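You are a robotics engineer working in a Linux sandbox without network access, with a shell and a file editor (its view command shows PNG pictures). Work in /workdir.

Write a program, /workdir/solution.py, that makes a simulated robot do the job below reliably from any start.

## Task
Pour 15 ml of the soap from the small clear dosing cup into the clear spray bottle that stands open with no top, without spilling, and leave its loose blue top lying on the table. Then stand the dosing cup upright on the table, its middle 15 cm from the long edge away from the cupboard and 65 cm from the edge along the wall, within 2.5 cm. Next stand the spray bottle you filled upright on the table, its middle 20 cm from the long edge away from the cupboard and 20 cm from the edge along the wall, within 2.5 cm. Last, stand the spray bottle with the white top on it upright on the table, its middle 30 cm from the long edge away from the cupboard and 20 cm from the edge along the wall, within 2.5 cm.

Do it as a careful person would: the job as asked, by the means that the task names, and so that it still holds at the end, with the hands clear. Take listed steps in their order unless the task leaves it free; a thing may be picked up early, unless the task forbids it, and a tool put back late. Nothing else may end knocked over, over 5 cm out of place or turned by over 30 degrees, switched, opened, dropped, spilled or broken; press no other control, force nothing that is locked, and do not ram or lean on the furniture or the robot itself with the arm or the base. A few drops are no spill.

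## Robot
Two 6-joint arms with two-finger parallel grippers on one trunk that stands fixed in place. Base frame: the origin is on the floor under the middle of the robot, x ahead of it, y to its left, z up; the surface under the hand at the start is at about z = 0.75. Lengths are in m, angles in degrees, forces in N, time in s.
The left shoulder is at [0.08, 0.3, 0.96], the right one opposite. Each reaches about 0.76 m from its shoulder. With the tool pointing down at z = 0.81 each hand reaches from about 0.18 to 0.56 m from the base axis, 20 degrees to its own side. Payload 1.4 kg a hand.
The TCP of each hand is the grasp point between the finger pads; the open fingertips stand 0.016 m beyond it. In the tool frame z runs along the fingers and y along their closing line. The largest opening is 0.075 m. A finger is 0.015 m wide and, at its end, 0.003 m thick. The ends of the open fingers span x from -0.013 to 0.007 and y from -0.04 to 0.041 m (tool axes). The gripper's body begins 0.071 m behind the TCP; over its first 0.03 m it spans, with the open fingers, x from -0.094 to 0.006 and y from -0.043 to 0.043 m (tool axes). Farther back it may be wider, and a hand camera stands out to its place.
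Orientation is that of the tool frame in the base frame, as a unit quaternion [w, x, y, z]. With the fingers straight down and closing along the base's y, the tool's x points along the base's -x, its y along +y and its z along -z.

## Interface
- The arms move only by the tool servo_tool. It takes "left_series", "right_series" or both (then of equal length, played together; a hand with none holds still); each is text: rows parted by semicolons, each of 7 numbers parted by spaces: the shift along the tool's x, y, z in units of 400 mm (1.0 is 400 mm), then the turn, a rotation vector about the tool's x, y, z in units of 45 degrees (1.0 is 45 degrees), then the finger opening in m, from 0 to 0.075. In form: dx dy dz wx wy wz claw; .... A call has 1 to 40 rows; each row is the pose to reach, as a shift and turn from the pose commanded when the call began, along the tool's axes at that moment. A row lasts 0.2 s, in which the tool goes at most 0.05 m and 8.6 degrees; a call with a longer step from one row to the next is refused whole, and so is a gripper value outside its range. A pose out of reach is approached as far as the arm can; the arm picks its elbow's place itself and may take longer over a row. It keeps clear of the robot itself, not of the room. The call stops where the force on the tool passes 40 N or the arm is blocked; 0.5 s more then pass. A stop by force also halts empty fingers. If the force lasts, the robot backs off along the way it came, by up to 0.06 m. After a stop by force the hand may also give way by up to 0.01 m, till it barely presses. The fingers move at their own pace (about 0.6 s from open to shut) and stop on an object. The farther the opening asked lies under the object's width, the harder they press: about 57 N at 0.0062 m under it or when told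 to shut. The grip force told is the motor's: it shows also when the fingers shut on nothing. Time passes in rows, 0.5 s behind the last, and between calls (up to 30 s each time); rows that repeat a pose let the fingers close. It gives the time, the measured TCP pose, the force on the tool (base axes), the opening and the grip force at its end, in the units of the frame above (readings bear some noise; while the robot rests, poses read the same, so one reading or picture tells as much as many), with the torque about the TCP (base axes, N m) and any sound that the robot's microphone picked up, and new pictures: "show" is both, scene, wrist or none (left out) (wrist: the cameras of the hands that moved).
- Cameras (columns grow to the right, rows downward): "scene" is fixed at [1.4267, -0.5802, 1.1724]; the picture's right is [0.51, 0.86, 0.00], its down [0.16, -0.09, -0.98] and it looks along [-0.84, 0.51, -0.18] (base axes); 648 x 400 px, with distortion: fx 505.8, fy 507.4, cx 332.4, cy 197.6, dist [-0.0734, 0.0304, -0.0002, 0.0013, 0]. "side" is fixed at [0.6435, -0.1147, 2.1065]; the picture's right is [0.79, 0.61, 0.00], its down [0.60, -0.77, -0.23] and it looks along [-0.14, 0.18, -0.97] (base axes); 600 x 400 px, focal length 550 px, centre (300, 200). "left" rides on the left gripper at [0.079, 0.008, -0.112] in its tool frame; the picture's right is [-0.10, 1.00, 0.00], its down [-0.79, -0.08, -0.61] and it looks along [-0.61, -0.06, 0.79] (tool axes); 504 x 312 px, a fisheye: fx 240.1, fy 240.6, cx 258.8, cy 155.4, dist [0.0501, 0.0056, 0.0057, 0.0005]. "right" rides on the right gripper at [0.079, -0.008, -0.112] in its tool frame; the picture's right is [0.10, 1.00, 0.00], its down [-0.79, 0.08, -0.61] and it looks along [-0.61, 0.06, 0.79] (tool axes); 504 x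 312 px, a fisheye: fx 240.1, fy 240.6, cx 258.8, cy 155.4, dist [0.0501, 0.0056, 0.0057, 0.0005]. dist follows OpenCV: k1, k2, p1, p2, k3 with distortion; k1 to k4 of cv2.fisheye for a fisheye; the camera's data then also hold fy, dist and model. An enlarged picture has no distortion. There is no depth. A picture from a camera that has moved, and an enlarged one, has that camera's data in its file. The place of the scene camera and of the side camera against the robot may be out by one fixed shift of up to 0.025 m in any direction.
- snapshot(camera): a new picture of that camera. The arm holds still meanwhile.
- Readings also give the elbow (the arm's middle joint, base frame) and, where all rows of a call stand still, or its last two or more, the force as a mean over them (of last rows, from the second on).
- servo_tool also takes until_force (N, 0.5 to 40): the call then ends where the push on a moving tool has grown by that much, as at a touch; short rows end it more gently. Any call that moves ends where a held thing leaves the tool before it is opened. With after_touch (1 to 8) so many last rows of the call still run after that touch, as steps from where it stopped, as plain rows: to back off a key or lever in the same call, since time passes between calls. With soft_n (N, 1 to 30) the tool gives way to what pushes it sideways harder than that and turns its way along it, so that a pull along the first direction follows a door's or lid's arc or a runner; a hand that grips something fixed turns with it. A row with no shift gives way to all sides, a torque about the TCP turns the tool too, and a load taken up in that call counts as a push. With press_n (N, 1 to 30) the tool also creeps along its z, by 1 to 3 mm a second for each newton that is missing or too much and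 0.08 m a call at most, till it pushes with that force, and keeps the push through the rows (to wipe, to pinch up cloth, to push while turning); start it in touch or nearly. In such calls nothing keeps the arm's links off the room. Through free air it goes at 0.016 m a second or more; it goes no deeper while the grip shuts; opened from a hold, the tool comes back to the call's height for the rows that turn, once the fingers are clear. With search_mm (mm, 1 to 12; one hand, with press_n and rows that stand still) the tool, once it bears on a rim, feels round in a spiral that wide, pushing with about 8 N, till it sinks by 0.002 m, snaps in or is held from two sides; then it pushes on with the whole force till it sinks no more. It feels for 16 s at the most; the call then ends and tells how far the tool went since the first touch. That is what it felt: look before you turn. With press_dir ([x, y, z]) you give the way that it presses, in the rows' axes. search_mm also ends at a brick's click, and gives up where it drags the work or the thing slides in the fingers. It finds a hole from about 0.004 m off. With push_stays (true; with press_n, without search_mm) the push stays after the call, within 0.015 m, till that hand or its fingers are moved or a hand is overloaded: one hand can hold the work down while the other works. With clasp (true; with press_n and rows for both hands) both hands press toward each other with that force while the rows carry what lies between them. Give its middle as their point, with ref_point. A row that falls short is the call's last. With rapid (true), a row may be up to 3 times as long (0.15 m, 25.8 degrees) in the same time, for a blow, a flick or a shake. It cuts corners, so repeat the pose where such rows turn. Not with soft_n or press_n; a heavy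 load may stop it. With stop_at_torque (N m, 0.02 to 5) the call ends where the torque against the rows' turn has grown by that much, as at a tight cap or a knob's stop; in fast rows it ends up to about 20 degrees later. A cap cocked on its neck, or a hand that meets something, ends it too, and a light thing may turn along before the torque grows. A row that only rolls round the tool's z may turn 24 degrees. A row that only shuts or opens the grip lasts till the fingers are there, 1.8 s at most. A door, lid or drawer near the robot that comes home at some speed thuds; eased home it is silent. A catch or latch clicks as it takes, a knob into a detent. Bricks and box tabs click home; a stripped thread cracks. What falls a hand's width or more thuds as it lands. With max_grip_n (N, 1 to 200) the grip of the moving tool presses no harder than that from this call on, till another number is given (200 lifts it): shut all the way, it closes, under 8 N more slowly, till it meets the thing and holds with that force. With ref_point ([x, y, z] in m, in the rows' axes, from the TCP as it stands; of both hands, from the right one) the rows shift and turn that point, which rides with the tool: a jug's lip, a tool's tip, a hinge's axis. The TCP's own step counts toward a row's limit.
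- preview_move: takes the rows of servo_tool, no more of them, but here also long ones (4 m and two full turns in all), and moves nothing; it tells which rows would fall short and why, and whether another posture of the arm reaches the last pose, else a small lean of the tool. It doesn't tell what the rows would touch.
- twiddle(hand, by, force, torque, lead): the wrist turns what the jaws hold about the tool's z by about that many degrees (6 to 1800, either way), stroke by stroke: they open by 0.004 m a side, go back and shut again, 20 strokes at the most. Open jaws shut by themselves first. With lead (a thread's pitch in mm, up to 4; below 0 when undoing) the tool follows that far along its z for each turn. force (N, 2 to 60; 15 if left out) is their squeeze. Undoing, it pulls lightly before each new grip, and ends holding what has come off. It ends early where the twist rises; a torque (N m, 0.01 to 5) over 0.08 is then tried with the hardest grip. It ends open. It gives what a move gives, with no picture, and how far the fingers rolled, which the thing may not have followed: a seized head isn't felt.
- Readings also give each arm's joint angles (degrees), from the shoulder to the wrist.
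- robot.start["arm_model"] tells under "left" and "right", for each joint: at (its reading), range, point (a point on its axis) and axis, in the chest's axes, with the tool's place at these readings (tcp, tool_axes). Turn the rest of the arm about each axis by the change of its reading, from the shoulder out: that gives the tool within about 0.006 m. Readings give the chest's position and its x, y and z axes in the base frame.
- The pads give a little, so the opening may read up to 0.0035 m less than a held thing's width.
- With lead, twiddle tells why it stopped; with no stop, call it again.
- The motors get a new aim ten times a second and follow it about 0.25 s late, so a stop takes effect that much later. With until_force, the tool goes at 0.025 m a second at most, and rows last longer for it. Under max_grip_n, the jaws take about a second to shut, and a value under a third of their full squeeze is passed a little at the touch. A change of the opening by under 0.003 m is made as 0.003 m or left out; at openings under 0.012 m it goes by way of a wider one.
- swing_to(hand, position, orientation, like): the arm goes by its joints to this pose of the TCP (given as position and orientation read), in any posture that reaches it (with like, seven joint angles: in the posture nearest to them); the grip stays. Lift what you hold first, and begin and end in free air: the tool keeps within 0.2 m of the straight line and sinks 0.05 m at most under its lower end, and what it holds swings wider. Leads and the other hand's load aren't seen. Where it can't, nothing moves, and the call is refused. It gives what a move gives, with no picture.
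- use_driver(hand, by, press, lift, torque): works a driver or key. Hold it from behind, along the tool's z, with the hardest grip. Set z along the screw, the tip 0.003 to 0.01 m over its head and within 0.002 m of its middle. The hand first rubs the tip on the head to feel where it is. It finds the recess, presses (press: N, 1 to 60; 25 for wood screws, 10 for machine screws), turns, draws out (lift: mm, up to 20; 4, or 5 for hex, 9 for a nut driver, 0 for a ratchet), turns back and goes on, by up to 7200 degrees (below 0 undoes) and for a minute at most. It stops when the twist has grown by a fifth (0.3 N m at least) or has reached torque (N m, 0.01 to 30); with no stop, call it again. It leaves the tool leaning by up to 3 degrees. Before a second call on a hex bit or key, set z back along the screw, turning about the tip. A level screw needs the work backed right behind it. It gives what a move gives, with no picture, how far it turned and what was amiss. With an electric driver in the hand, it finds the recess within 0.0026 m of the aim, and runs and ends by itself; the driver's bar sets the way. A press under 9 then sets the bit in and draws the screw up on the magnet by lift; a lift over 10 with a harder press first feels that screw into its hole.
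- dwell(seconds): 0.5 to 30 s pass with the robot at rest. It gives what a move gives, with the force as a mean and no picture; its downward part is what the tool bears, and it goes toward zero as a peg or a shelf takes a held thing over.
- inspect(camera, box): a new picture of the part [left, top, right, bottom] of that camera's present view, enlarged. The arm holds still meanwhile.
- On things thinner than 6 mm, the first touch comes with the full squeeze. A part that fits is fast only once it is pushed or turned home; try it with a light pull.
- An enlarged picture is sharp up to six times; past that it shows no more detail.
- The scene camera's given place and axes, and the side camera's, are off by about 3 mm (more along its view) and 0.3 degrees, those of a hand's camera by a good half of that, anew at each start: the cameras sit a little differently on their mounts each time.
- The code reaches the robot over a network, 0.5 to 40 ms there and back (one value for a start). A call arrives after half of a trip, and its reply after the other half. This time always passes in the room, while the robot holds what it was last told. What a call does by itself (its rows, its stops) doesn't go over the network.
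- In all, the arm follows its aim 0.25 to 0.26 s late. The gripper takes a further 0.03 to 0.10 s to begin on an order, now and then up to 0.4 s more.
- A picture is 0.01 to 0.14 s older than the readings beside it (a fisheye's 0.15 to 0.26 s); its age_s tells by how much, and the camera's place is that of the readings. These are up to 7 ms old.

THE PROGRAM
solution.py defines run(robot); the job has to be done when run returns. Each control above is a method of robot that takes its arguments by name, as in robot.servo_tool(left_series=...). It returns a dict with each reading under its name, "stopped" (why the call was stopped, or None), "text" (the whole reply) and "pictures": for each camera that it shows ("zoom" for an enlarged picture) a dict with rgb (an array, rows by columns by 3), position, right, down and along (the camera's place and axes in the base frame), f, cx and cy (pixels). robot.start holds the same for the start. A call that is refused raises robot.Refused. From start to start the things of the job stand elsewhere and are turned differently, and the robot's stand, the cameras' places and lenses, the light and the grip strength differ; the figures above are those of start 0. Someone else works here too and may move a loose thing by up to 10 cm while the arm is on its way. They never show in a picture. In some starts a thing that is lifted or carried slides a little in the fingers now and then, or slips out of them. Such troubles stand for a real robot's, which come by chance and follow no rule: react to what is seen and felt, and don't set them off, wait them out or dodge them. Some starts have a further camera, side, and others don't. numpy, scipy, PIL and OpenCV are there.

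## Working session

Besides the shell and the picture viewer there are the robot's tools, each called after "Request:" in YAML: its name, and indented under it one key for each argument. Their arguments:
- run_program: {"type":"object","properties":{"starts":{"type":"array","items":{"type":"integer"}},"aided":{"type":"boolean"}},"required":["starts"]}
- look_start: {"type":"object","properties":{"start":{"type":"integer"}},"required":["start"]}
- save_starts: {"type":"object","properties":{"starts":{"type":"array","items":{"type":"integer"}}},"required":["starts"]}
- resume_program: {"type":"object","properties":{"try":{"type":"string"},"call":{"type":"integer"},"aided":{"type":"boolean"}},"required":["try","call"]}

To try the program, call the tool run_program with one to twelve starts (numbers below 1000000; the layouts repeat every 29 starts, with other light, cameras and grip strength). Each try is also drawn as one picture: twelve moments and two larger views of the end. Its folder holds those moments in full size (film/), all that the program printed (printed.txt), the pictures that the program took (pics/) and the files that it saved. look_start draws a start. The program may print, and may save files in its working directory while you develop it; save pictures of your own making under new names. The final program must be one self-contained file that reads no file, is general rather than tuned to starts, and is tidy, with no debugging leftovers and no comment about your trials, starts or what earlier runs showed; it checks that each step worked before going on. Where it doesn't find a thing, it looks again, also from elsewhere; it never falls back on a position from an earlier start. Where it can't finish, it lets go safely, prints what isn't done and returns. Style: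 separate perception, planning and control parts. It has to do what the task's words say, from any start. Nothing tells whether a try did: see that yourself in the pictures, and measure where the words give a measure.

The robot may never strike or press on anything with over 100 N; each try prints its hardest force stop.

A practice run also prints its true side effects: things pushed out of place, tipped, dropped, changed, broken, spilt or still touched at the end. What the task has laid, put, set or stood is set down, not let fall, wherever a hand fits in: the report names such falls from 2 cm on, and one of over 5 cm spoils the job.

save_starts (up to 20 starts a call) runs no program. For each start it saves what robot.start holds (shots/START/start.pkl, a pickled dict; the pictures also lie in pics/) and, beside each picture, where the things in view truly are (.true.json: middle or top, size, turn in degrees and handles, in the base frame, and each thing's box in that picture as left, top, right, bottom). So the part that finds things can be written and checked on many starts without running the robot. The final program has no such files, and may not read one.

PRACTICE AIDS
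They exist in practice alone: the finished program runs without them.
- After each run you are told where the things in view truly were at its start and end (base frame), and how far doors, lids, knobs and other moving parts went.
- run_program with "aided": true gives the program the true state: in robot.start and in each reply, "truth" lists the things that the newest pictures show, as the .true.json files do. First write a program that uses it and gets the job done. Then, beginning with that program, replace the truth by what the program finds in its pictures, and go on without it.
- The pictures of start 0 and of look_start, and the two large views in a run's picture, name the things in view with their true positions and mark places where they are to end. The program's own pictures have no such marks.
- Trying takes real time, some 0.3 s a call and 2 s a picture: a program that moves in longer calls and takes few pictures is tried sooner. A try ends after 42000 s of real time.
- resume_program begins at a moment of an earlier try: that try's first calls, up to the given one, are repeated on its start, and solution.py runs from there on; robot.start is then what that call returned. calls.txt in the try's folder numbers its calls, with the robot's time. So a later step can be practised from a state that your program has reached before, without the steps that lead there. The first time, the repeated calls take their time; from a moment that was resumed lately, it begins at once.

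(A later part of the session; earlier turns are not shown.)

Request:
run_program:
  starts: [16,0,5,9,15,21]
  aided: true

```text
start 16: the program ran to its end; ended at 29 s after 31 calls; force stops 0; side effects: none; picture: runs/012_start16/film.png
truly, at the start (base frame, m): dosing cup middle [0.661, -0.155, 0.774], turned 55.0 degrees; tall spray bottle middle [0.448, -0.041, 0.803], turned 139.0 degrees; table top top [0.8, -0.175, 0.75], turned 0.0 degrees; slim spray bottle middle [0.6, 0.12, 0.795], turned 0.0 degrees; white spray button middle [0.6, 0.12, 0.859], slid to -0.0 (shut 0.0, open 0.005); spray hood middle [0.6, 0.12, 0.856], turned 0.0 degrees; spray top middle [0.6, 0.12, 0.803], turned 0.0 degrees; jar lid middle [0.69, -0.35, 0.779], turned 0.0 degrees; travel jar middle [0.69, -0.35, 0.766], turned 0.0 degrees; bottle cap middle [0.7, -0.48, 0.831], turned -85.0 degrees; medium travel bottle middle [0.7, -0.48, 0.793], turned -85.0 degrees; spray top middle [0.75, 0.132, 0.762], turned 0.0 degrees; blue spray button middle [0.75, 0.069, 0.762], slid to -0.0 (shut 0.0, open 0.005); bottle cap middle [0.79, -0.485, 0.831], turned -95.0 degrees; sponge middle [0.82, -0.35, 0.766]; medium travel bottle middle [0.79, -0.485, 0.793], turned -95.0 degrees
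truly, at the end (base frame, m): dosing cup middle [0.661, -0.155, 0.774], turned 55.0 degrees; tall spray bottle middle [0.448, -0.041, 0.803], turned 139.0 degrees; table top top [0.8, -0.175, 0.75], turned 0.0 degrees; slim spray bottle middle [0.6, 0.12, 0.795], turned 0.0 degrees; white spray button middle [0.6, 0.12, 0.859], slid to -0.0 (shut 0.0, open 0.005); spray hood middle [0.6, 0.12, 0.856], turned 0.0 degrees; spray top middle [0.6, 0.12, 0.803], turned 0.0 degrees; jar lid middle [0.69, -0.35, 0.779], turned 0.0 degrees; travel jar middle [0.69, -0.35, 0.766], turned 0.0 degrees; bottle cap middle [0.7, -0.48, 0.831], turned -85.0 degrees; medium travel bottle middle [0.7, -0.48, 0.793], turned -85.0 degrees
truly, parts that move: white spray button slides from 0 (shut) to 5 (open) mm: -0 at the start, -0 to -0 on the way, -0 at the end; blue spray button slides from 0 (shut) to 5 (open) mm: -0 at the start, -0 to -0 on the way, -0 at the end
y", line 247, in joints
    M = self.turn(0, -swing) @ M
        ~~~~~~~~~^^^^^^^^^^^
  File "solution.py", line 225, in turn
    return turn_about(self.points[joint], np.multiply.outer(angle, self.axes[joint]))
  File "solution.py", line 62, in turn_about
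    R = rot(vector)
  File "solution.py", line 37, in rot
    return Rotation.from_rotvec(vector).as_matrix()
           ~~~~~~~~~~~~~~~~~~~~^^^^^^^^
  File "scipy/spatial/transform/_rotation.pyx", line 1280, in scipy.spatial.transform._rotation.Rotation.from_rotvec
ValueError: Expected `rot_vec` to have shape (3,) or (N, 3), got (45, 1, 3)

pictures 27 real 92 cpu 20 []

start 0: the program ran to its end; ended at 30 s after 30 calls; force stops 0; side effects: none; picture: runs/012_start0/film.png
truly, at the start (base frame, m): dosing cup middle [0.666, -0.089, 0.774], turned 141.0 degrees; tall spray bottle middle [0.491, 0.129, 0.803], turned 5.0 degrees; table top top [0.75, -0.125, 0.75], turned 0.0 degrees; slim spray bottle middle [0.55, 0.17, 0.795], turned 0.0 degrees; white spray button middle [0.55, 0.17, 0.859], slid to -0.0 (shut 0.0, open 0.005); spray hood middle [0.55, 0.17, 0.856], turned 0.0 degrees; spray top middle [0.55, 0.17, 0.803], turned 0.0 degrees; jar lid middle [0.64, -0.3, 0.779], turned 0.0 degrees; travel jar middle [0.64, -0.3, 0.766], turned 0.0 degrees; bottle cap middle [0.65, -0.43, 0.831], turned -85.0 degrees; medium travel bottle middle [0.65, -0.43, 0.793], turned -85.0 degrees; spray top middle [0.7, 0.182, 0.762], turned 0.0 degrees; bottle cap middle [0.74, -0.435, 0.831], turned -95.0 degrees; blue spray button middle [0.7, 0.119, 0.762], slid to -0.0 (shut 0.0, open 0.005); medium travel bottle middle [0.74, -0.435, 0.793], turned -95.0 degrees; sponge middle [0.77, -0.3, 0.766]
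truly, at the end (base frame, m): dosing cup middle [0.666, -0.089, 0.774], turned 141.0 degrees; tall spray bottle middle [0.491, 0.129, 0.803], turned 5.0 degrees; table top top [0.75, -0.125, 0.75], turned 0.0 degrees; slim spray bottle middle [0.55, 0.17, 0.795], turned 0.0 degrees; white spray button middle [0.55, 0.17, 0.859], slid to -0.0 (shut 0.0, open 0.005); spray hood middle [0.55, 0.17, 0.856], turned 0.0 degrees; spray top middle [0.55, 0.17, 0.803], turned 0.0 degrees; jar lid middle [0.64, -0.3, 0.779], turned 0.0 degrees; travel jar middle [0.64, -0.3, 0.766], turned 0.0 degrees; bottle cap middle [0.65, -0.43, 0.831], turned -85.0 degrees; medium travel bottle middle [0.65, -0.43, 0.793], turned -85.0 degrees; spray top middle [0.7, 0.182, 0.762], turned 0.0 degrees; bottle cap middle [0.74, -0.435, 0.831], turned -95.0 degrees
truly, parts that move: white spray button slides from 0 (shut) to 5 (open) mm: -0 at the start, -0 to -0 on the way, -0 at the end; blue spray button slides from 0 (shut) to 5 (open) mm: -0 at the start, -0 to -0 on the way, -0 at the end
y", line 247, in joints
    M = self.turn(0, -swing) @ M
        ~~~~~~~~~^^^^^^^^^^^
  File "solution.py", line 225, in turn
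    return turn_about(self.points[joint], np.multiply.outer(angle, self.axes[joint]))
  File "solution.py", line 62, in turn_about
    R = rot(vector)
  File "solution.py", line 37, in rot
    return Rotation.from_rotvec(vector).as_matrix()
           ~~~~~~~~~~~~~~~~~~~~^^^^^^^^
  File "scipy/spatial/transform/_rotation.pyx", line 1280, in scipy.spatial.transform._rotation.Rotation.from_rotvec
ValueError: Expected `rot_vec` to have shape (3,) or (N, 3), got (45, 1, 3)

pictures 26 real 93 cpu 20 []

start 5: the program ran to its end; ended at 30 s after 32 calls; force stops 0; side effects: none; picture: runs/012_start5/film.png
truly, at the start (base frame, m): dosing cup middle [0.603, -0.117, 0.774], turned -65.0 degrees; tall spray bottle middle [0.568, 0.057, 0.803], turned -78.0 degrees; table top top [0.75, -0.175, 0.75], turned 0.0 degrees; slim spray bottle middle [0.55, 0.12, 0.795], turned 0.0 degrees; white spray button middle [0.55, 0.12, 0.859], slid to -0.0 (shut 0.0, open 0.005); spray hood middle [0.55, 0.12, 0.856], turned 0.0 degrees; spray top middle [0.55, 0.12, 0.803], turned 0.0 degrees; jar lid middle [0.64, -0.35, 0.779], turned 0.0 degrees; travel jar middle [0.64, -0.35, 0.766], turned 0.0 degrees; bottle cap middle [0.65, -0.48, 0.831], turned -85.0 degrees; medium travel bottle middle [0.65, -0.48, 0.793], turned -85.0 degrees; spray top middle [0.7, 0.132, 0.762], turned 0.0 degrees; bottle cap middle [0.74, -0.485, 0.831], turned -95.0 degrees; sponge middle [0.77, -0.35, 0.766]; medium travel bottle middle [0.74, -0.485, 0.793], turned -95.0 degrees; blue spray button middle [0.7, 0.069, 0.762], slid to -0.0 (shut 0.0, open 0.005)
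truly, at the end (base frame, m): dosing cup middle [0.603, -0.117, 0.774], turned -65.0 degrees; tall spray bottle middle [0.568, 0.057, 0.803], turned -78.0 degrees; table top top [0.75, -0.175, 0.75], turned 0.0 degrees; slim spray bottle middle [0.55, 0.12, 0.795], turned 0.0 degrees; white spray button middle [0.55, 0.12, 0.859], slid to -0.0 (shut 0.0, open 0.005); spray hood middle [0.55, 0.12, 0.856], turned 0.0 degrees; spray top middle [0.55, 0.12, 0.803], turned 0.0 degrees; jar lid middle [0.64, -0.35, 0.779], turned 0.0 degrees; travel jar middle [0.64, -0.35, 0.766], turned 0.0 degrees; bottle cap middle [0.65, -0.48, 0.831], turned -85.0 degrees; medium travel bottle middle [0.65, -0.48, 0.793], turned -85.0 degrees
truly, parts that move: white spray button slides from 0 (shut) to 5 (open) mm: -0 at the start, -0 to -0 on the way, -0 at the end; blue spray button slides from 0 (shut) to 5 (open) mm: -0 at the start, -0 to -0 on the way, -0 at the end
y", line 247, in joints
    M = self.turn(0, -swing) @ M
        ~~~~~~~~~^^^^^^^^^^^
  File "solution.py", line 225, in turn
    return turn_about(self.points[joint], np.multiply.outer(angle, self.axes[joint]))
  File "solution.py", line 62, in turn_about
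    R = rot(vector)
  File "solution.py", line 37, in rot
    return Rotation.from_rotvec(vector).as_matrix()
           ~~~~~~~~~~~~~~~~~~~~^^^^^^^^
  File "scipy/spatial/transform/_rotation.pyx", line 1280, in scipy.spatial.transform._rotation.Rotation.from_rotvec
ValueError: Expected `rot_vec` to have shape (3,) or (N, 3), got (45, 1, 3)

pictures 28 real 90 cpu 20 []

start 9: the program ran to its end; ended at 30 s after 32 calls; force stops 0; side effects: none; picture: runs/012_start9/film.png
truly, at the start (base frame, m): dosing cup middle [0.686, -0.122, 0.774], turned 6.0 degrees; tall spray bottle middle [0.579, -0.065, 0.803], turned -20.0 degrees; table top top [0.75, -0.175, 0.75], turned 0.0 degrees; slim spray bottle middle [0.55, 0.12, 0.795], turned 0.0 degrees; white spray button middle [0.55, 0.12, 0.859], slid to -0.0 (shut 0.0, open 0.005); spray hood middle [0.55, 0.12, 0.856], turned 0.0 degrees; spray top middle [0.55, 0.12, 0.803], turned 0.0 degrees; jar lid middle [0.64, -0.35, 0.779], turned 0.0 degrees; travel jar middle [0.64, -0.35, 0.766], turned 0.0 degrees; bottle cap middle [0.65, -0.48, 0.831], turned -85.0 degrees; medium travel bottle middle [0.65, -0.48, 0.793], turned -85.0 degrees; spray top middle [0.7, 0.132, 0.762], turned 0.0 degrees; bottle cap middle [0.74, -0.485, 0.831], turned -95.0 degrees; sponge middle [0.77, -0.35, 0.766]; medium travel bottle middle [0.74, -0.485, 0.793], turned -95.0 degrees; blue spray button middle [0.7, 0.069, 0.762], slid to -0.0 (shut 0.0, open 0.005)
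truly, at the end (base frame, m): dosing cup middle [0.686, -0.122, 0.774], turned 6.0 degrees; tall spray bottle middle [0.579, -0.065, 0.803], turned -20.0 degrees; table top top [0.75, -0.175, 0.75], turned 0.0 degrees; slim spray bottle middle [0.55, 0.12, 0.795], turned 0.0 degrees; white spray button middle [0.55, 0.12, 0.859], slid to -0.0 (shut 0.0, open 0.005); spray hood middle [0.55, 0.12, 0.856], turned 0.0 degrees; spray top middle [0.55, 0.12, 0.803], turned 0.0 degrees; jar lid middle [0.64, -0.35, 0.779], turned 0.0 degrees; travel jar middle [0.64, -0.35, 0.766], turned 0.0 degrees; bottle cap middle [0.65, -0.48, 0.831], turned -85.0 degrees; medium travel bottle middle [0.65, -0.48, 0.793], turned -85.0 degrees
truly, parts that move: white spray button slides from 0 (shut) to 5 (open) mm: -0 at the start, -0 to -0 on the way, -0 at the end; blue spray button slides from 0 (shut) to 5 (open) mm: -0 at the start, -0 to -0 on the way, -0 at the end
y", line 247, in joints
    M = self.turn(0, -swing) @ M
        ~~~~~~~~~^^^^^^^^^^^
  File "solution.py", line 225, in turn
    return turn_about(self.points[joint], np.multiply.outer(angle, self.axes[joint]))
  File "solution.py", line 62, in turn_about
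    R = rot(vector)
  File "solution.py", line 37, in rot
    return Rotation.from_rotvec(vector).as_matrix()
           ~~~~~~~~~~~~~~~~~~~~^^^^^^^^
  File "scipy/spatial/transform/_rotation.pyx", line 1280, in scipy.spatial.transform._rotation.Rotation.from_rotvec
ValueError: Expected `rot_vec` to have shape (3,) or (N, 3), got (45, 1, 3)

pictures 28 real 87 cpu 20 []

start 15: the program ran to its end; ended at 28 s after 32 calls; force stops 0; side effects: none; picture: runs/012_start15/film.png
truly, at the start (base frame, m): dosing cup middle [0.498, -0.065, 0.774], turned -98.0 degrees; tall spray bottle middle [0.386, -0.097, 0.803], turned -148.0 degrees; table top top [0.75, -0.175, 0.75], turned 0.0 degrees; slim spray bottle middle [0.55, 0.12, 0.795], turned 0.0 degrees; white spray button middle [0.55, 0.12, 0.859], slid to -0.0 (shut 0.0, open 0.005); spray hood middle [0.55, 0.12, 0.856], turned 0.0 degrees; spray top middle [0.55, 0.12, 0.803], turned 0.0 degrees; jar lid middle [0.64, -0.35, 0.779], turned 0.0 degrees; travel jar middle [0.64, -0.35, 0.766], turned 0.0 degrees; bottle cap middle [0.65, -0.48, 0.831], turned -85.0 degrees; medium travel bottle middle [0.65, -0.48, 0.793], turned -85.0 degrees; spray top middle [0.7, 0.132, 0.762], turned 0.0 degrees; bottle cap middle [0.74, -0.485, 0.831], turned -95.0 degrees; sponge middle [0.77, -0.35, 0.766]; blue spray button middle [0.7, 0.069, 0.762], slid to -0.0 (shut 0.0, open 0.005); medium travel bottle middle [0.74, -0.485, 0.793], turned -95.0 degrees
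truly, at the end (base frame, m): dosing cup middle [0.498, -0.065, 0.774], turned -98.0 degrees; tall spray bottle middle [0.386, -0.097, 0.803], turned -148.0 degrees; table top top [0.75, -0.175, 0.75], turned 0.0 degrees; slim spray bottle middle [0.55, 0.12, 0.795], turned 0.0 degrees; white spray button middle [0.55, 0.12, 0.859], slid to -0.0 (shut 0.0, open 0.005); spray hood middle [0.55, 0.12, 0.856], turned 0.0 degrees; spray top middle [0.55, 0.12, 0.803], turned 0.0 degrees; jar lid middle [0.64, -0.35, 0.779], turned 0.0 degrees; travel jar middle [0.64, -0.35, 0.766], turned 0.0 degrees; bottle cap middle [0.65, -0.48, 0.831], turned -85.0 degrees; medium travel bottle middle [0.65, -0.48, 0.793], turned -85.0 degrees
truly, parts that move: white spray button slides from 0 (shut) to 5 (open) mm: -0 at the start, -0 to -0 on the way, -0 at the end; blue spray button slides from 0 (shut) to 5 (open) mm: -0 at the start, -0 to -0 on the way, -0 at the end
y", line 247, in joints
    M = self.turn(0, -swing) @ M
        ~~~~~~~~~^^^^^^^^^^^
  File "solution.py", line 225, in turn
    return turn_about(self.points[joint], np.multiply.outer(angle, self.axes[joint]))
  File "solution.py", line 62, in turn_about
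    R = rot(vector)
  File "solution.py", line 37, in rot
    return Rotation.from_rotvec(vector).as_matrix()
           ~~~~~~~~~~~~~~~~~~~~^^^^^^^^
  File "scipy/spatial/transform/_rotation.pyx", line 1280, in scipy.spatial.transform._rotation.Rotation.from_rotvec
ValueError: Expected `rot_vec` to have shape (3,) or (N, 3), got (45, 1, 3)

pictures 28 real 79 cpu 19 []

start 21: the program ran to its end; ended at 28 s after 31 calls; force stops 0; side effects: none; picture: runs/012_start21/film.png
truly, at the start (base frame, m): dosing cup middle [0.372, -0.091, 0.774], turned 8.0 degrees; tall spray bottle middle [0.537, 0.057, 0.803], turned 149.0 degrees; table top top [0.7, -0.175, 0.75], turned 0.0 degrees; slim spray bottle middle [0.5, 0.12, 0.795], turned 0.0 degrees; white spray button middle [0.5, 0.12, 0.859], slid to -0.0 (shut 0.0, open 0.005); spray hood middle [0.5, 0.12, 0.856], turned 0.0 degrees; spray top middle [0.5, 0.12, 0.803], turned 0.0 degrees; jar lid middle [0.59, -0.35, 0.779], turned 0.0 degrees; travel jar middle [0.59, -0.35, 0.766], turned 0.0 degrees; bottle cap middle [0.6, -0.48, 0.831], turned -85.0 degrees; medium travel bottle middle [0.6, -0.48, 0.793], turned -85.0 degrees; spray top middle [0.65, 0.132, 0.762], turned 0.0 degrees; sponge middle [0.72, -0.35, 0.766]; bottle cap middle [0.69, -0.485, 0.831], turned -95.0 degrees; medium travel bottle middle [0.69, -0.485, 0.793], turned -95.0 degrees; blue spray button middle [0.65, 0.069, 0.762], slid to -0.0 (shut 0.0, open 0.005)
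truly, at the end (base frame, m): dosing cup middle [0.372, -0.091, 0.774], turned 8.0 degrees; tall spray bottle middle [0.537, 0.057, 0.803], turned 149.0 degrees; table top top [0.7, -0.175, 0.75], turned 0.0 degrees; slim spray bottle middle [0.5, 0.12, 0.795], turned 0.0 degrees; white spray button middle [0.5, 0.12, 0.859], slid to -0.0 (shut 0.0, open 0.005); spray hood middle [0.5, 0.12, 0.856], turned 0.0 degrees; spray top middle [0.5, 0.12, 0.803], turned 0.0 degrees; jar lid middle [0.59, -0.35, 0.779], turned 0.0 degrees; travel jar middle [0.59, -0.35, 0.766], turned 0.0 degrees; bottle cap middle [0.6, -0.48, 0.831], turned -85.0 degrees; medium travel bottle middle [0.6, -0.48, 0.793], turned -85.0 degrees; spray top middle [0.65, 0.132, 0.762], turned 0.0 degrees; bottle cap middle [0.69, -0.485, 0.831], turned -95.0 degrees; blue spray button middle [0.65, 0.069, 0.762], slid to -0.0 (shut 0.0, open 0.005); sponge middle [0.72, -0.35, 0.766]; medium travel bottle middle [0.69, -0.485, 0.793], turned -95.0 degrees
truly, parts that move: white spray button slides from 0 (shut) to 5 (open) mm: -0 at the start, -0 to -0 on the way, -0 at the end; blue spray button slides from 0 (shut) to 5 (open) mm: -0 at the start, -0 to -0 on the way, -0 at the end
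y", line 247, in joints
    M = self.turn(0, -swing) @ M
        ~~~~~~~~~^^^^^^^^^^^
  File "solution.py", line 225, in turn
    return turn_about(self.points[joint], np.multiply.outer(angle, self.axes[joint]))
  File "solution.py", line 62, in turn_about
    R = rot(vector)
  File "solution.py", line 37, in rot
    return Rotation.from_rotvec(vector).as_matrix()
           ~~~~~~~~~~~~~~~~~~~~^^^^^^^^
  File "scipy/spatial/transform/_rotation.pyx", line 1280, in scipy.spatial.transform._rotation.Rotation.from_rotvec
ValueError: Expected `rot_vec` to have shape (3,) or (N, 3), got (45, 1, 3)

pictures 27 real 76 cpu 18 []
```

```bash
cd /workdir && wc -l src/*.py dev/*.py && cat src/1_geometry.py src/2_models.py
```

```text
   115 src/1_geometry.py
   164 src/2_models.py
   366 src/3_perception.py
   209 src/4_planning.py
   303 src/5_control.py
    95 src/6_job.py
    95 dev/base.py
    21 dev/e1.py
    49 dev/e2.py
    24 dev/e3.py
    34 dev/e4.py
    26 dev/e5.py
    47 dev/exp.py
    33 dev/lib.py
     2 dev/show.py
     6 dev/t.py
     6 dev/t2.py
    21 dev/t_cal.py
    17 dev/t_edge.py
    13 dev/t_fit.py
    10 dev/t_lag.py
    26 dev/t_lvl.py
    19 dev/t_marks.py
    23 dev/t_plan.py
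    20 dev/t_post.py
    18 dev/t_survey.py
    11 dev/t_tint.py
    18 dev/tools.py
    78 dev/trace.py
   127 dev/vis.py
  1996 total
"""Dose 15 ml of soap into the open spray bottle, then stand the cup and both bottles at their places.

Things are found by fitting their outlines to enlarged pictures. All places are given in the room
frame, which is the base frame as the fixed cameras see it; each arm learns from the pictures how its
readings relate to that frame. Lengths are in m, angles in radians and amounts in ml.
"""
import itertools
from collections import namedtuple

import cv2
import numpy as np
from scipy.spatial.distance import cdist
from scipy.spatial.transform import Rotation

DEG = np.pi / 180
UP = np.array([0.0, 0.0, 1.0])
TABLE_Z = 0.75


class Trouble(Exception):
    """A step did not work out, but may be tried again."""


# ---------------------------------------------------------------------------------------------------
# Geometry: poses are 4 x 4 matrices, alone or in stacks
# ---------------------------------------------------------------------------------------------------

def norm(v):
    return np.linalg.norm(v, axis=-1)


def unit(v):
    return v / (norm(v)[..., None] + 1e-12)


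def rot(vector):
    return Rotation.from_rotvec(vector).as_matrix()


def rotvec(R):
    return Rotation.from_matrix(R).as_rotvec()


def pose(place, R=np.eye(3)):
    T = np.zeros(np.broadcast_shapes(np.shape(place)[:-1], R.shape[:-2]) + (4, 4))
    T[..., :3, :3], T[..., :3, 3], T[..., 3, 3] = R, place, 1
    return T


def inv(T):
    return np.linalg.inv(T)


def apply(T, X):
    """Carry one point or an array of points by each pose."""
    X = np.asarray(X, float)
    moved = X @ np.swapaxes(T[..., :3, :3], -1, -2)
    return moved + (T[..., :3, 3] if X.ndim == 1 else T[..., None, :3, 3])


def turn_about(point, vector):
    R = rot(vector)
    return pose(point - R @ point, R)


def angle_about(axis, a, b):
    return np.arctan2(np.cross(a, b) @ axis, (a * b).sum(-1) - (a @ axis) * (b @ axis))


def direction(heading):
    return np.array([np.cos(heading), np.sin(heading), 0.0])


def heading_of(v):
    return np.arctan2(v[1], v[0])


def tilt_of(T):
    return np.arccos(np.clip(T[2, 2], -1, 1))


def table_grid(xs, ys):
    return np.stack(np.broadcast_arrays(xs[:, None], ys, TABLE_Z), -1)


def raised(T, level):
    return pose(UP * max(level - T[2, 3], 0)) @ T


def scatter(shift, turn):
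    """The covariance of a small motion: a shift and a turn, each alike in all directions."""
    return np.diag(np.repeat([shift, turn], 3) ** 2)


def align(A, B):
    """The motion with the least turn that lays a round thing's foot and axis at A onto those at B."""
    a, b = A[:3, 2], B[:3, 2]
    turn = unit(np.cross(a, b)) * np.arccos(np.clip(a @ b, -1, 1))
    return pose(B[:3, 3] - A[:3, 3]) @ turn_about(A[:3, 3], turn)


def between(A, B, step, turn, eased=False):
    """Poses on the straight way from A (left out) to B, no further apart than step and turn."""
    shift, vector = B[:3, 3] - A[:3, 3], rotvec(B[:3, :3] @ A[:3, :3].T)
    count = max(norm(shift) / step, norm(vector) / turn, 1e-6) * (np.pi / 2 if eased else 1)
    share = np.linspace(0, 1, int(np.ceil(count)) + 1)[1:, None]
    if eased:
        share = (1 - np.cos(np.pi * share)) / 2
    return pose(A[:3, 3] + share * shift, rot(share * vector) @ A[:3, :3])


def through(waypoints, step, turn, eased=False):
    return np.concatenate([between(A, B, step, turn, eased) for A, B in zip(waypoints, waypoints[1:])])


# ---------------------------------------------------------------------------------------------------
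# Models of the things and of the robot
# ---------------------------------------------------------------------------------------------------

def revolve(profile):
    """Circles of 60 points about the z axis, one for each (radius, height)."""
    r, z = np.transpose(profile)[:, :, None]
    a = np.linspace(0, 2 * np.pi, 60, endpoint=False)
    return np.stack([r * np.cos(a), r * np.sin(a), z + 0 * a], -1)


def arc(r, z, wide, high, start, stop):
    a = np.linspace(start, stop, 7) * DEG
    return list(zip(r + wide * np.cos(a), z + high * np.sin(a)))


class Shape:
    """A round vessel, given in mm: its outline, the circles that show as edges, and how it is held."""

    def __init__(self, name, outline, rings, grip_height, grip_force, wall=0.8, floor=1.1):
        self.name, self.grip_force = name, grip_force
        self.grip_height, self.wall, self.floor = grip_height / 1000, wall / 1000, floor / 1000
        self.outline, self.rings = np.array(outline) / 1000, np.array(rings) / 1000
        self.radius, self.height = self.outline.max(0)
        self.middle = UP * self.height / 2
        self.width = 2 * self.radius_at(self.grip_height)
        points, normals = [], []
        for a, b in zip(self.outline, self.outline[1:]):
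            count = int(norm(b - a) / 0.002)
            for t in np.linspace(0, 1, count + 1) if count > 1 else [0.5]:
                points.append(a + t * (b - a))
                normals.append(unit(b - a)[::-1] * [1, -1])
        self.surface = np.concatenate([revolve(points), revolve(normals)], -1)

    def radius_at(self, z):
        return np.interp(z, self.outline[1:, 1], self.outline[1:, 0], 0, 0)

    def bore_at(self, z):
        return self.radius_at(np.maximum(z, self.floor)) - self.wall

    def volume_at(self, level):
        z = np.linspace(self.floor, max(level, self.floor), 200)
        return 1e6 * np.pi * np.mean(self.bore_at(z) ** 2) * np.ptp(z)

    def hull(self, T, margin):
        """Points round the thing at T, a margin away from it."""
        r = self.radius + margin
        return apply(T, revolve([(r, -margin), (r, self.height + margin)])[:, ::5].reshape(-1, 3))

    def spheres(self, T):
        """Spheres (x, y, z, radius) that stand in for the thing at T."""
        z = np.linspace(0.018, self.height - 0.7 * self.radius_at(self.height), 9)
        return np.column_stack([apply(T, UP * z[:, None]), self.radius_at(z) + 0.001])

    def contour(self, T, eye):
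        """Points on the edges that the thing at T shows to the eye, and the edges' normals."""
        eye = apply(inv(T), eye)
        surface = self.surface
        facing = (surface[..., 3:] * (eye - surface[..., :3])).sum(-1)
        parts = []
        for a, b, fa, fb in ((surface[:-1], surface[1:], facing[:-1], facing[1:]),
                             (surface, np.roll(surface, 1, 1), facing, np.roll(facing, 1, 1))):
            i = fa * fb < 0
            parts.append(a[i] + (b[i] - a[i]) * (fa[i] / (fa[i] - fb[i]))[:, None])
        edge = np.vstack(parts)
        ahead = edge[:, None, :3] + unit(eye - edge[:, None, :3]) * np.arange(0.004, 0.06, 0.004)[:, None]
        depth = self.radius_at(ahead[..., 2]) - norm(ahead[..., :2])
        parts = [edge[depth.max(1) < 0.0005]]
        for (r, _), ring in zip(self.rings, revolve(self.rings)):
            ring = ring[::2 if r < 0.012 else 1]
            parts.append(np.hstack([ring, np.cross(np.cross(UP, ring), ring - eye)]))
        edge = np.vstack(parts)
        return apply(T, edge[:, :3]), unit(edge[:, 3:]) @ T[:3, :3].T


CUP = Shape('dosing cup', [(0, 0), (19.3, 0), (24.7, 48)], [(24.6, 48)],
            grip_height=31, grip_force=7, wall=0.55, floor=0.8)
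OPEN_BOTTLE = Shape('open spray bottle',
                    [(0, 0), *arc(16.5, 3.6, 3.6, 3.6, -90, 0), *arc(10.1, 81, 10, 9.7, 0, 90), (10.1, 105.5)],
                    [(9.8, 105.5), (7.5, 105.5), (16.6, 1.1), (10.2, 91.3)], grip_height=58, grip_force=12)
CAPPED_BOTTLE = Shape('spray bottle with the white top',
                      [(0, 0), *arc(13.1, 3.6, 3.6, 3.6, -90, 0), *arc(9.9, 66, 6.8, 9.3, 0, 70),
                       (12, 75), (12, 93), (10.3, 94), (10.1, 117.3)],
                      [(10.1, 117.3)], grip_height=52, grip_force=12)
SHAPES = (CUP, OPEN_BOTTLE, CAPPED_BOTTLE)

DOSE = 15.0
GOALS = {CUP: (0.15, 0.65), OPEN_BOTTLE: (0.20, 0.20), CAPPED_BOTTLE: (0.30, 0.20)}  # from long edge, from wall

MAX_OPENING = 0.075
WRIST = np.array([-0.044, 0.0, -0.166])  # in the tool frame


class ArmModel:
    """Kinematics of an arm: a swing about the vertical, three parallel joints and a wrist of two."""

    def __init__(self, start, side):
        model = start['arm_model'][side]
        chest = pose(start['chest position'], np.transpose(start['chest axes']))
        turning = norm(np.array(model['axis'])) > 0
        self.rest = np.array(model['at'])[turning] * DEG
        self.low, self.high = np.array(model['range'])[turning].T * DEG
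        self.points = apply(chest, np.array(model['point'])[turning])
        self.axes = unit(np.array(model['axis'])[turning] @ chest[:3, :3].T)
        self.rest_tool = chest @ pose(model['tcp'], rot(rotvec(np.transpose(model['tool_axes']))))
        self.wrist = self.points[5] + self.axes[5] * ((self.points[4] - self.points[5]) @ self.axes[5])
        self.inward = -np.sign(self.points[0, 1])

    def turn(self, joint, angle):
        return turn_about(self.points[joint], np.multiply.outer(angle, self.axes[joint]))

    def tool(self, q):
        T = self.rest_tool
        for joint in reversed(range(6)):
            T = self.turn(joint, q[..., joint] - self.rest[joint]) @ T
        return T

    def spheres(self, q):
        """Spheres along the links."""
        T, points = np.eye(4), []
        for joint in range(4):
            points.append(apply(T, self.points[joint]))
            T = T @ self.turn(joint, q[joint] - self.rest[joint])
        centres = np.linspace(points, [*points[1:], apply(T, self.wrist)], 8).reshape(-1, 3)
        return np.column_stack([centres, np.full(len(centres), 0.038)])

    def joints(self, T):
        """Joint angles for tool poses, with the elbow up; not a number where out of reach."""
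        P, A, n = self.points, self.axes, self.axes[1]
        M = T @ inv(self.rest_tool)
        swing = angle_about(A[0], self.wrist - P[0], apply(M, self.wrist) - P[0])
        M = self.turn(0, -swing) @ M
        pointing = M[..., :3, :3] @ A[5]
        yaw = np.sign(n @ np.cross(A[4], A[5])) * (np.arcsin(np.clip(pointing @ n, -1, 1)) - np.arcsin(A[5] @ n))
        yawed = self.turn(4, yaw)[..., :3, :3]
        pitch = angle_about(n, yawed @ A[5], pointing)
        pitched = self.turn(3, pitch)[..., :3, :3]
        roll = angle_about(A[5], A[4], inv(pitched @ yawed) @ M[..., :3, :3] @ A[4])
        span = apply(M, self.wrist) - pitched @ (self.wrist - P[3]) - P[1]
        upper, fore = P[2] - P[1], P[3] - P[2]
        bend = (norm(span) ** 2 - upper @ upper - fore @ fore) / (2 * norm(upper) * norm(fore))
        elbow = np.arccos(np.clip(bend, -1, 1)) - angle_about(n, upper, fore)
        shoulder = angle_about(n, upper + self.turn(2, elbow)[..., :3, :3] @ fore, span)
        q = self.rest + np.stack([swing, shoulder, elbow, pitch - shoulder - elbow, yaw, roll], -1)
        return np.where(np.abs(bend)[..., None] <= 1, q, np.nan)


def hand_spheres(opening):
    """Spheres in the tool frame that cover fingers, body, camera and wrist."""
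    fingers = [(x, side * (opening / 2 + y), z, r) for side in (-1, 1) for x, y, z, r in (
        (0, 0.001, 0.01, 0.006), (0.001, 0.003, -0.003, 0.007), (0, 0.007, -0.018, 0.009),
        (0, 0.012, -0.035, 0.01), (0, 0.018, -0.052, 0.011), (0, 0.022, -0.07, 0.012),
        (-0.016, 0.001, -0.006, 0.006), (-0.028, 0.001, -0.021, 0.006), (-0.044, 0.002, -0.036, 0.007),
        (-0.064, 0.002, -0.05, 0.008), (-0.084, 0.002, -0.061, 0.009), (-0.014, 0.004, -0.02, 0.008),
        (-0.022, 0.006, -0.037, 0.011), (-0.042, 0.004, -0.054, 0.012), (-0.018, 0.01, -0.057, 0.012))]
    body = [(x, y, -0.086, 0.017) for x in (-0.079, -0.056, -0.032, -0.009) for y in (-0.034, -0.012, 0.012, 0.034)]
    camera = [(0.077, 0, -0.118, 0.022), (0.04, 0, -0.125, 0.012), (0.01, 0, -0.13, 0.012)]
    return np.array(fingers + body + camera + [(-0.044, 0, -0.12, 0.035), (*WRIST, 0.055)])


def carried(T, spheres):
    return np.column_stack([apply(T, spheres[:, :3]), spheres[:, 3]])
```

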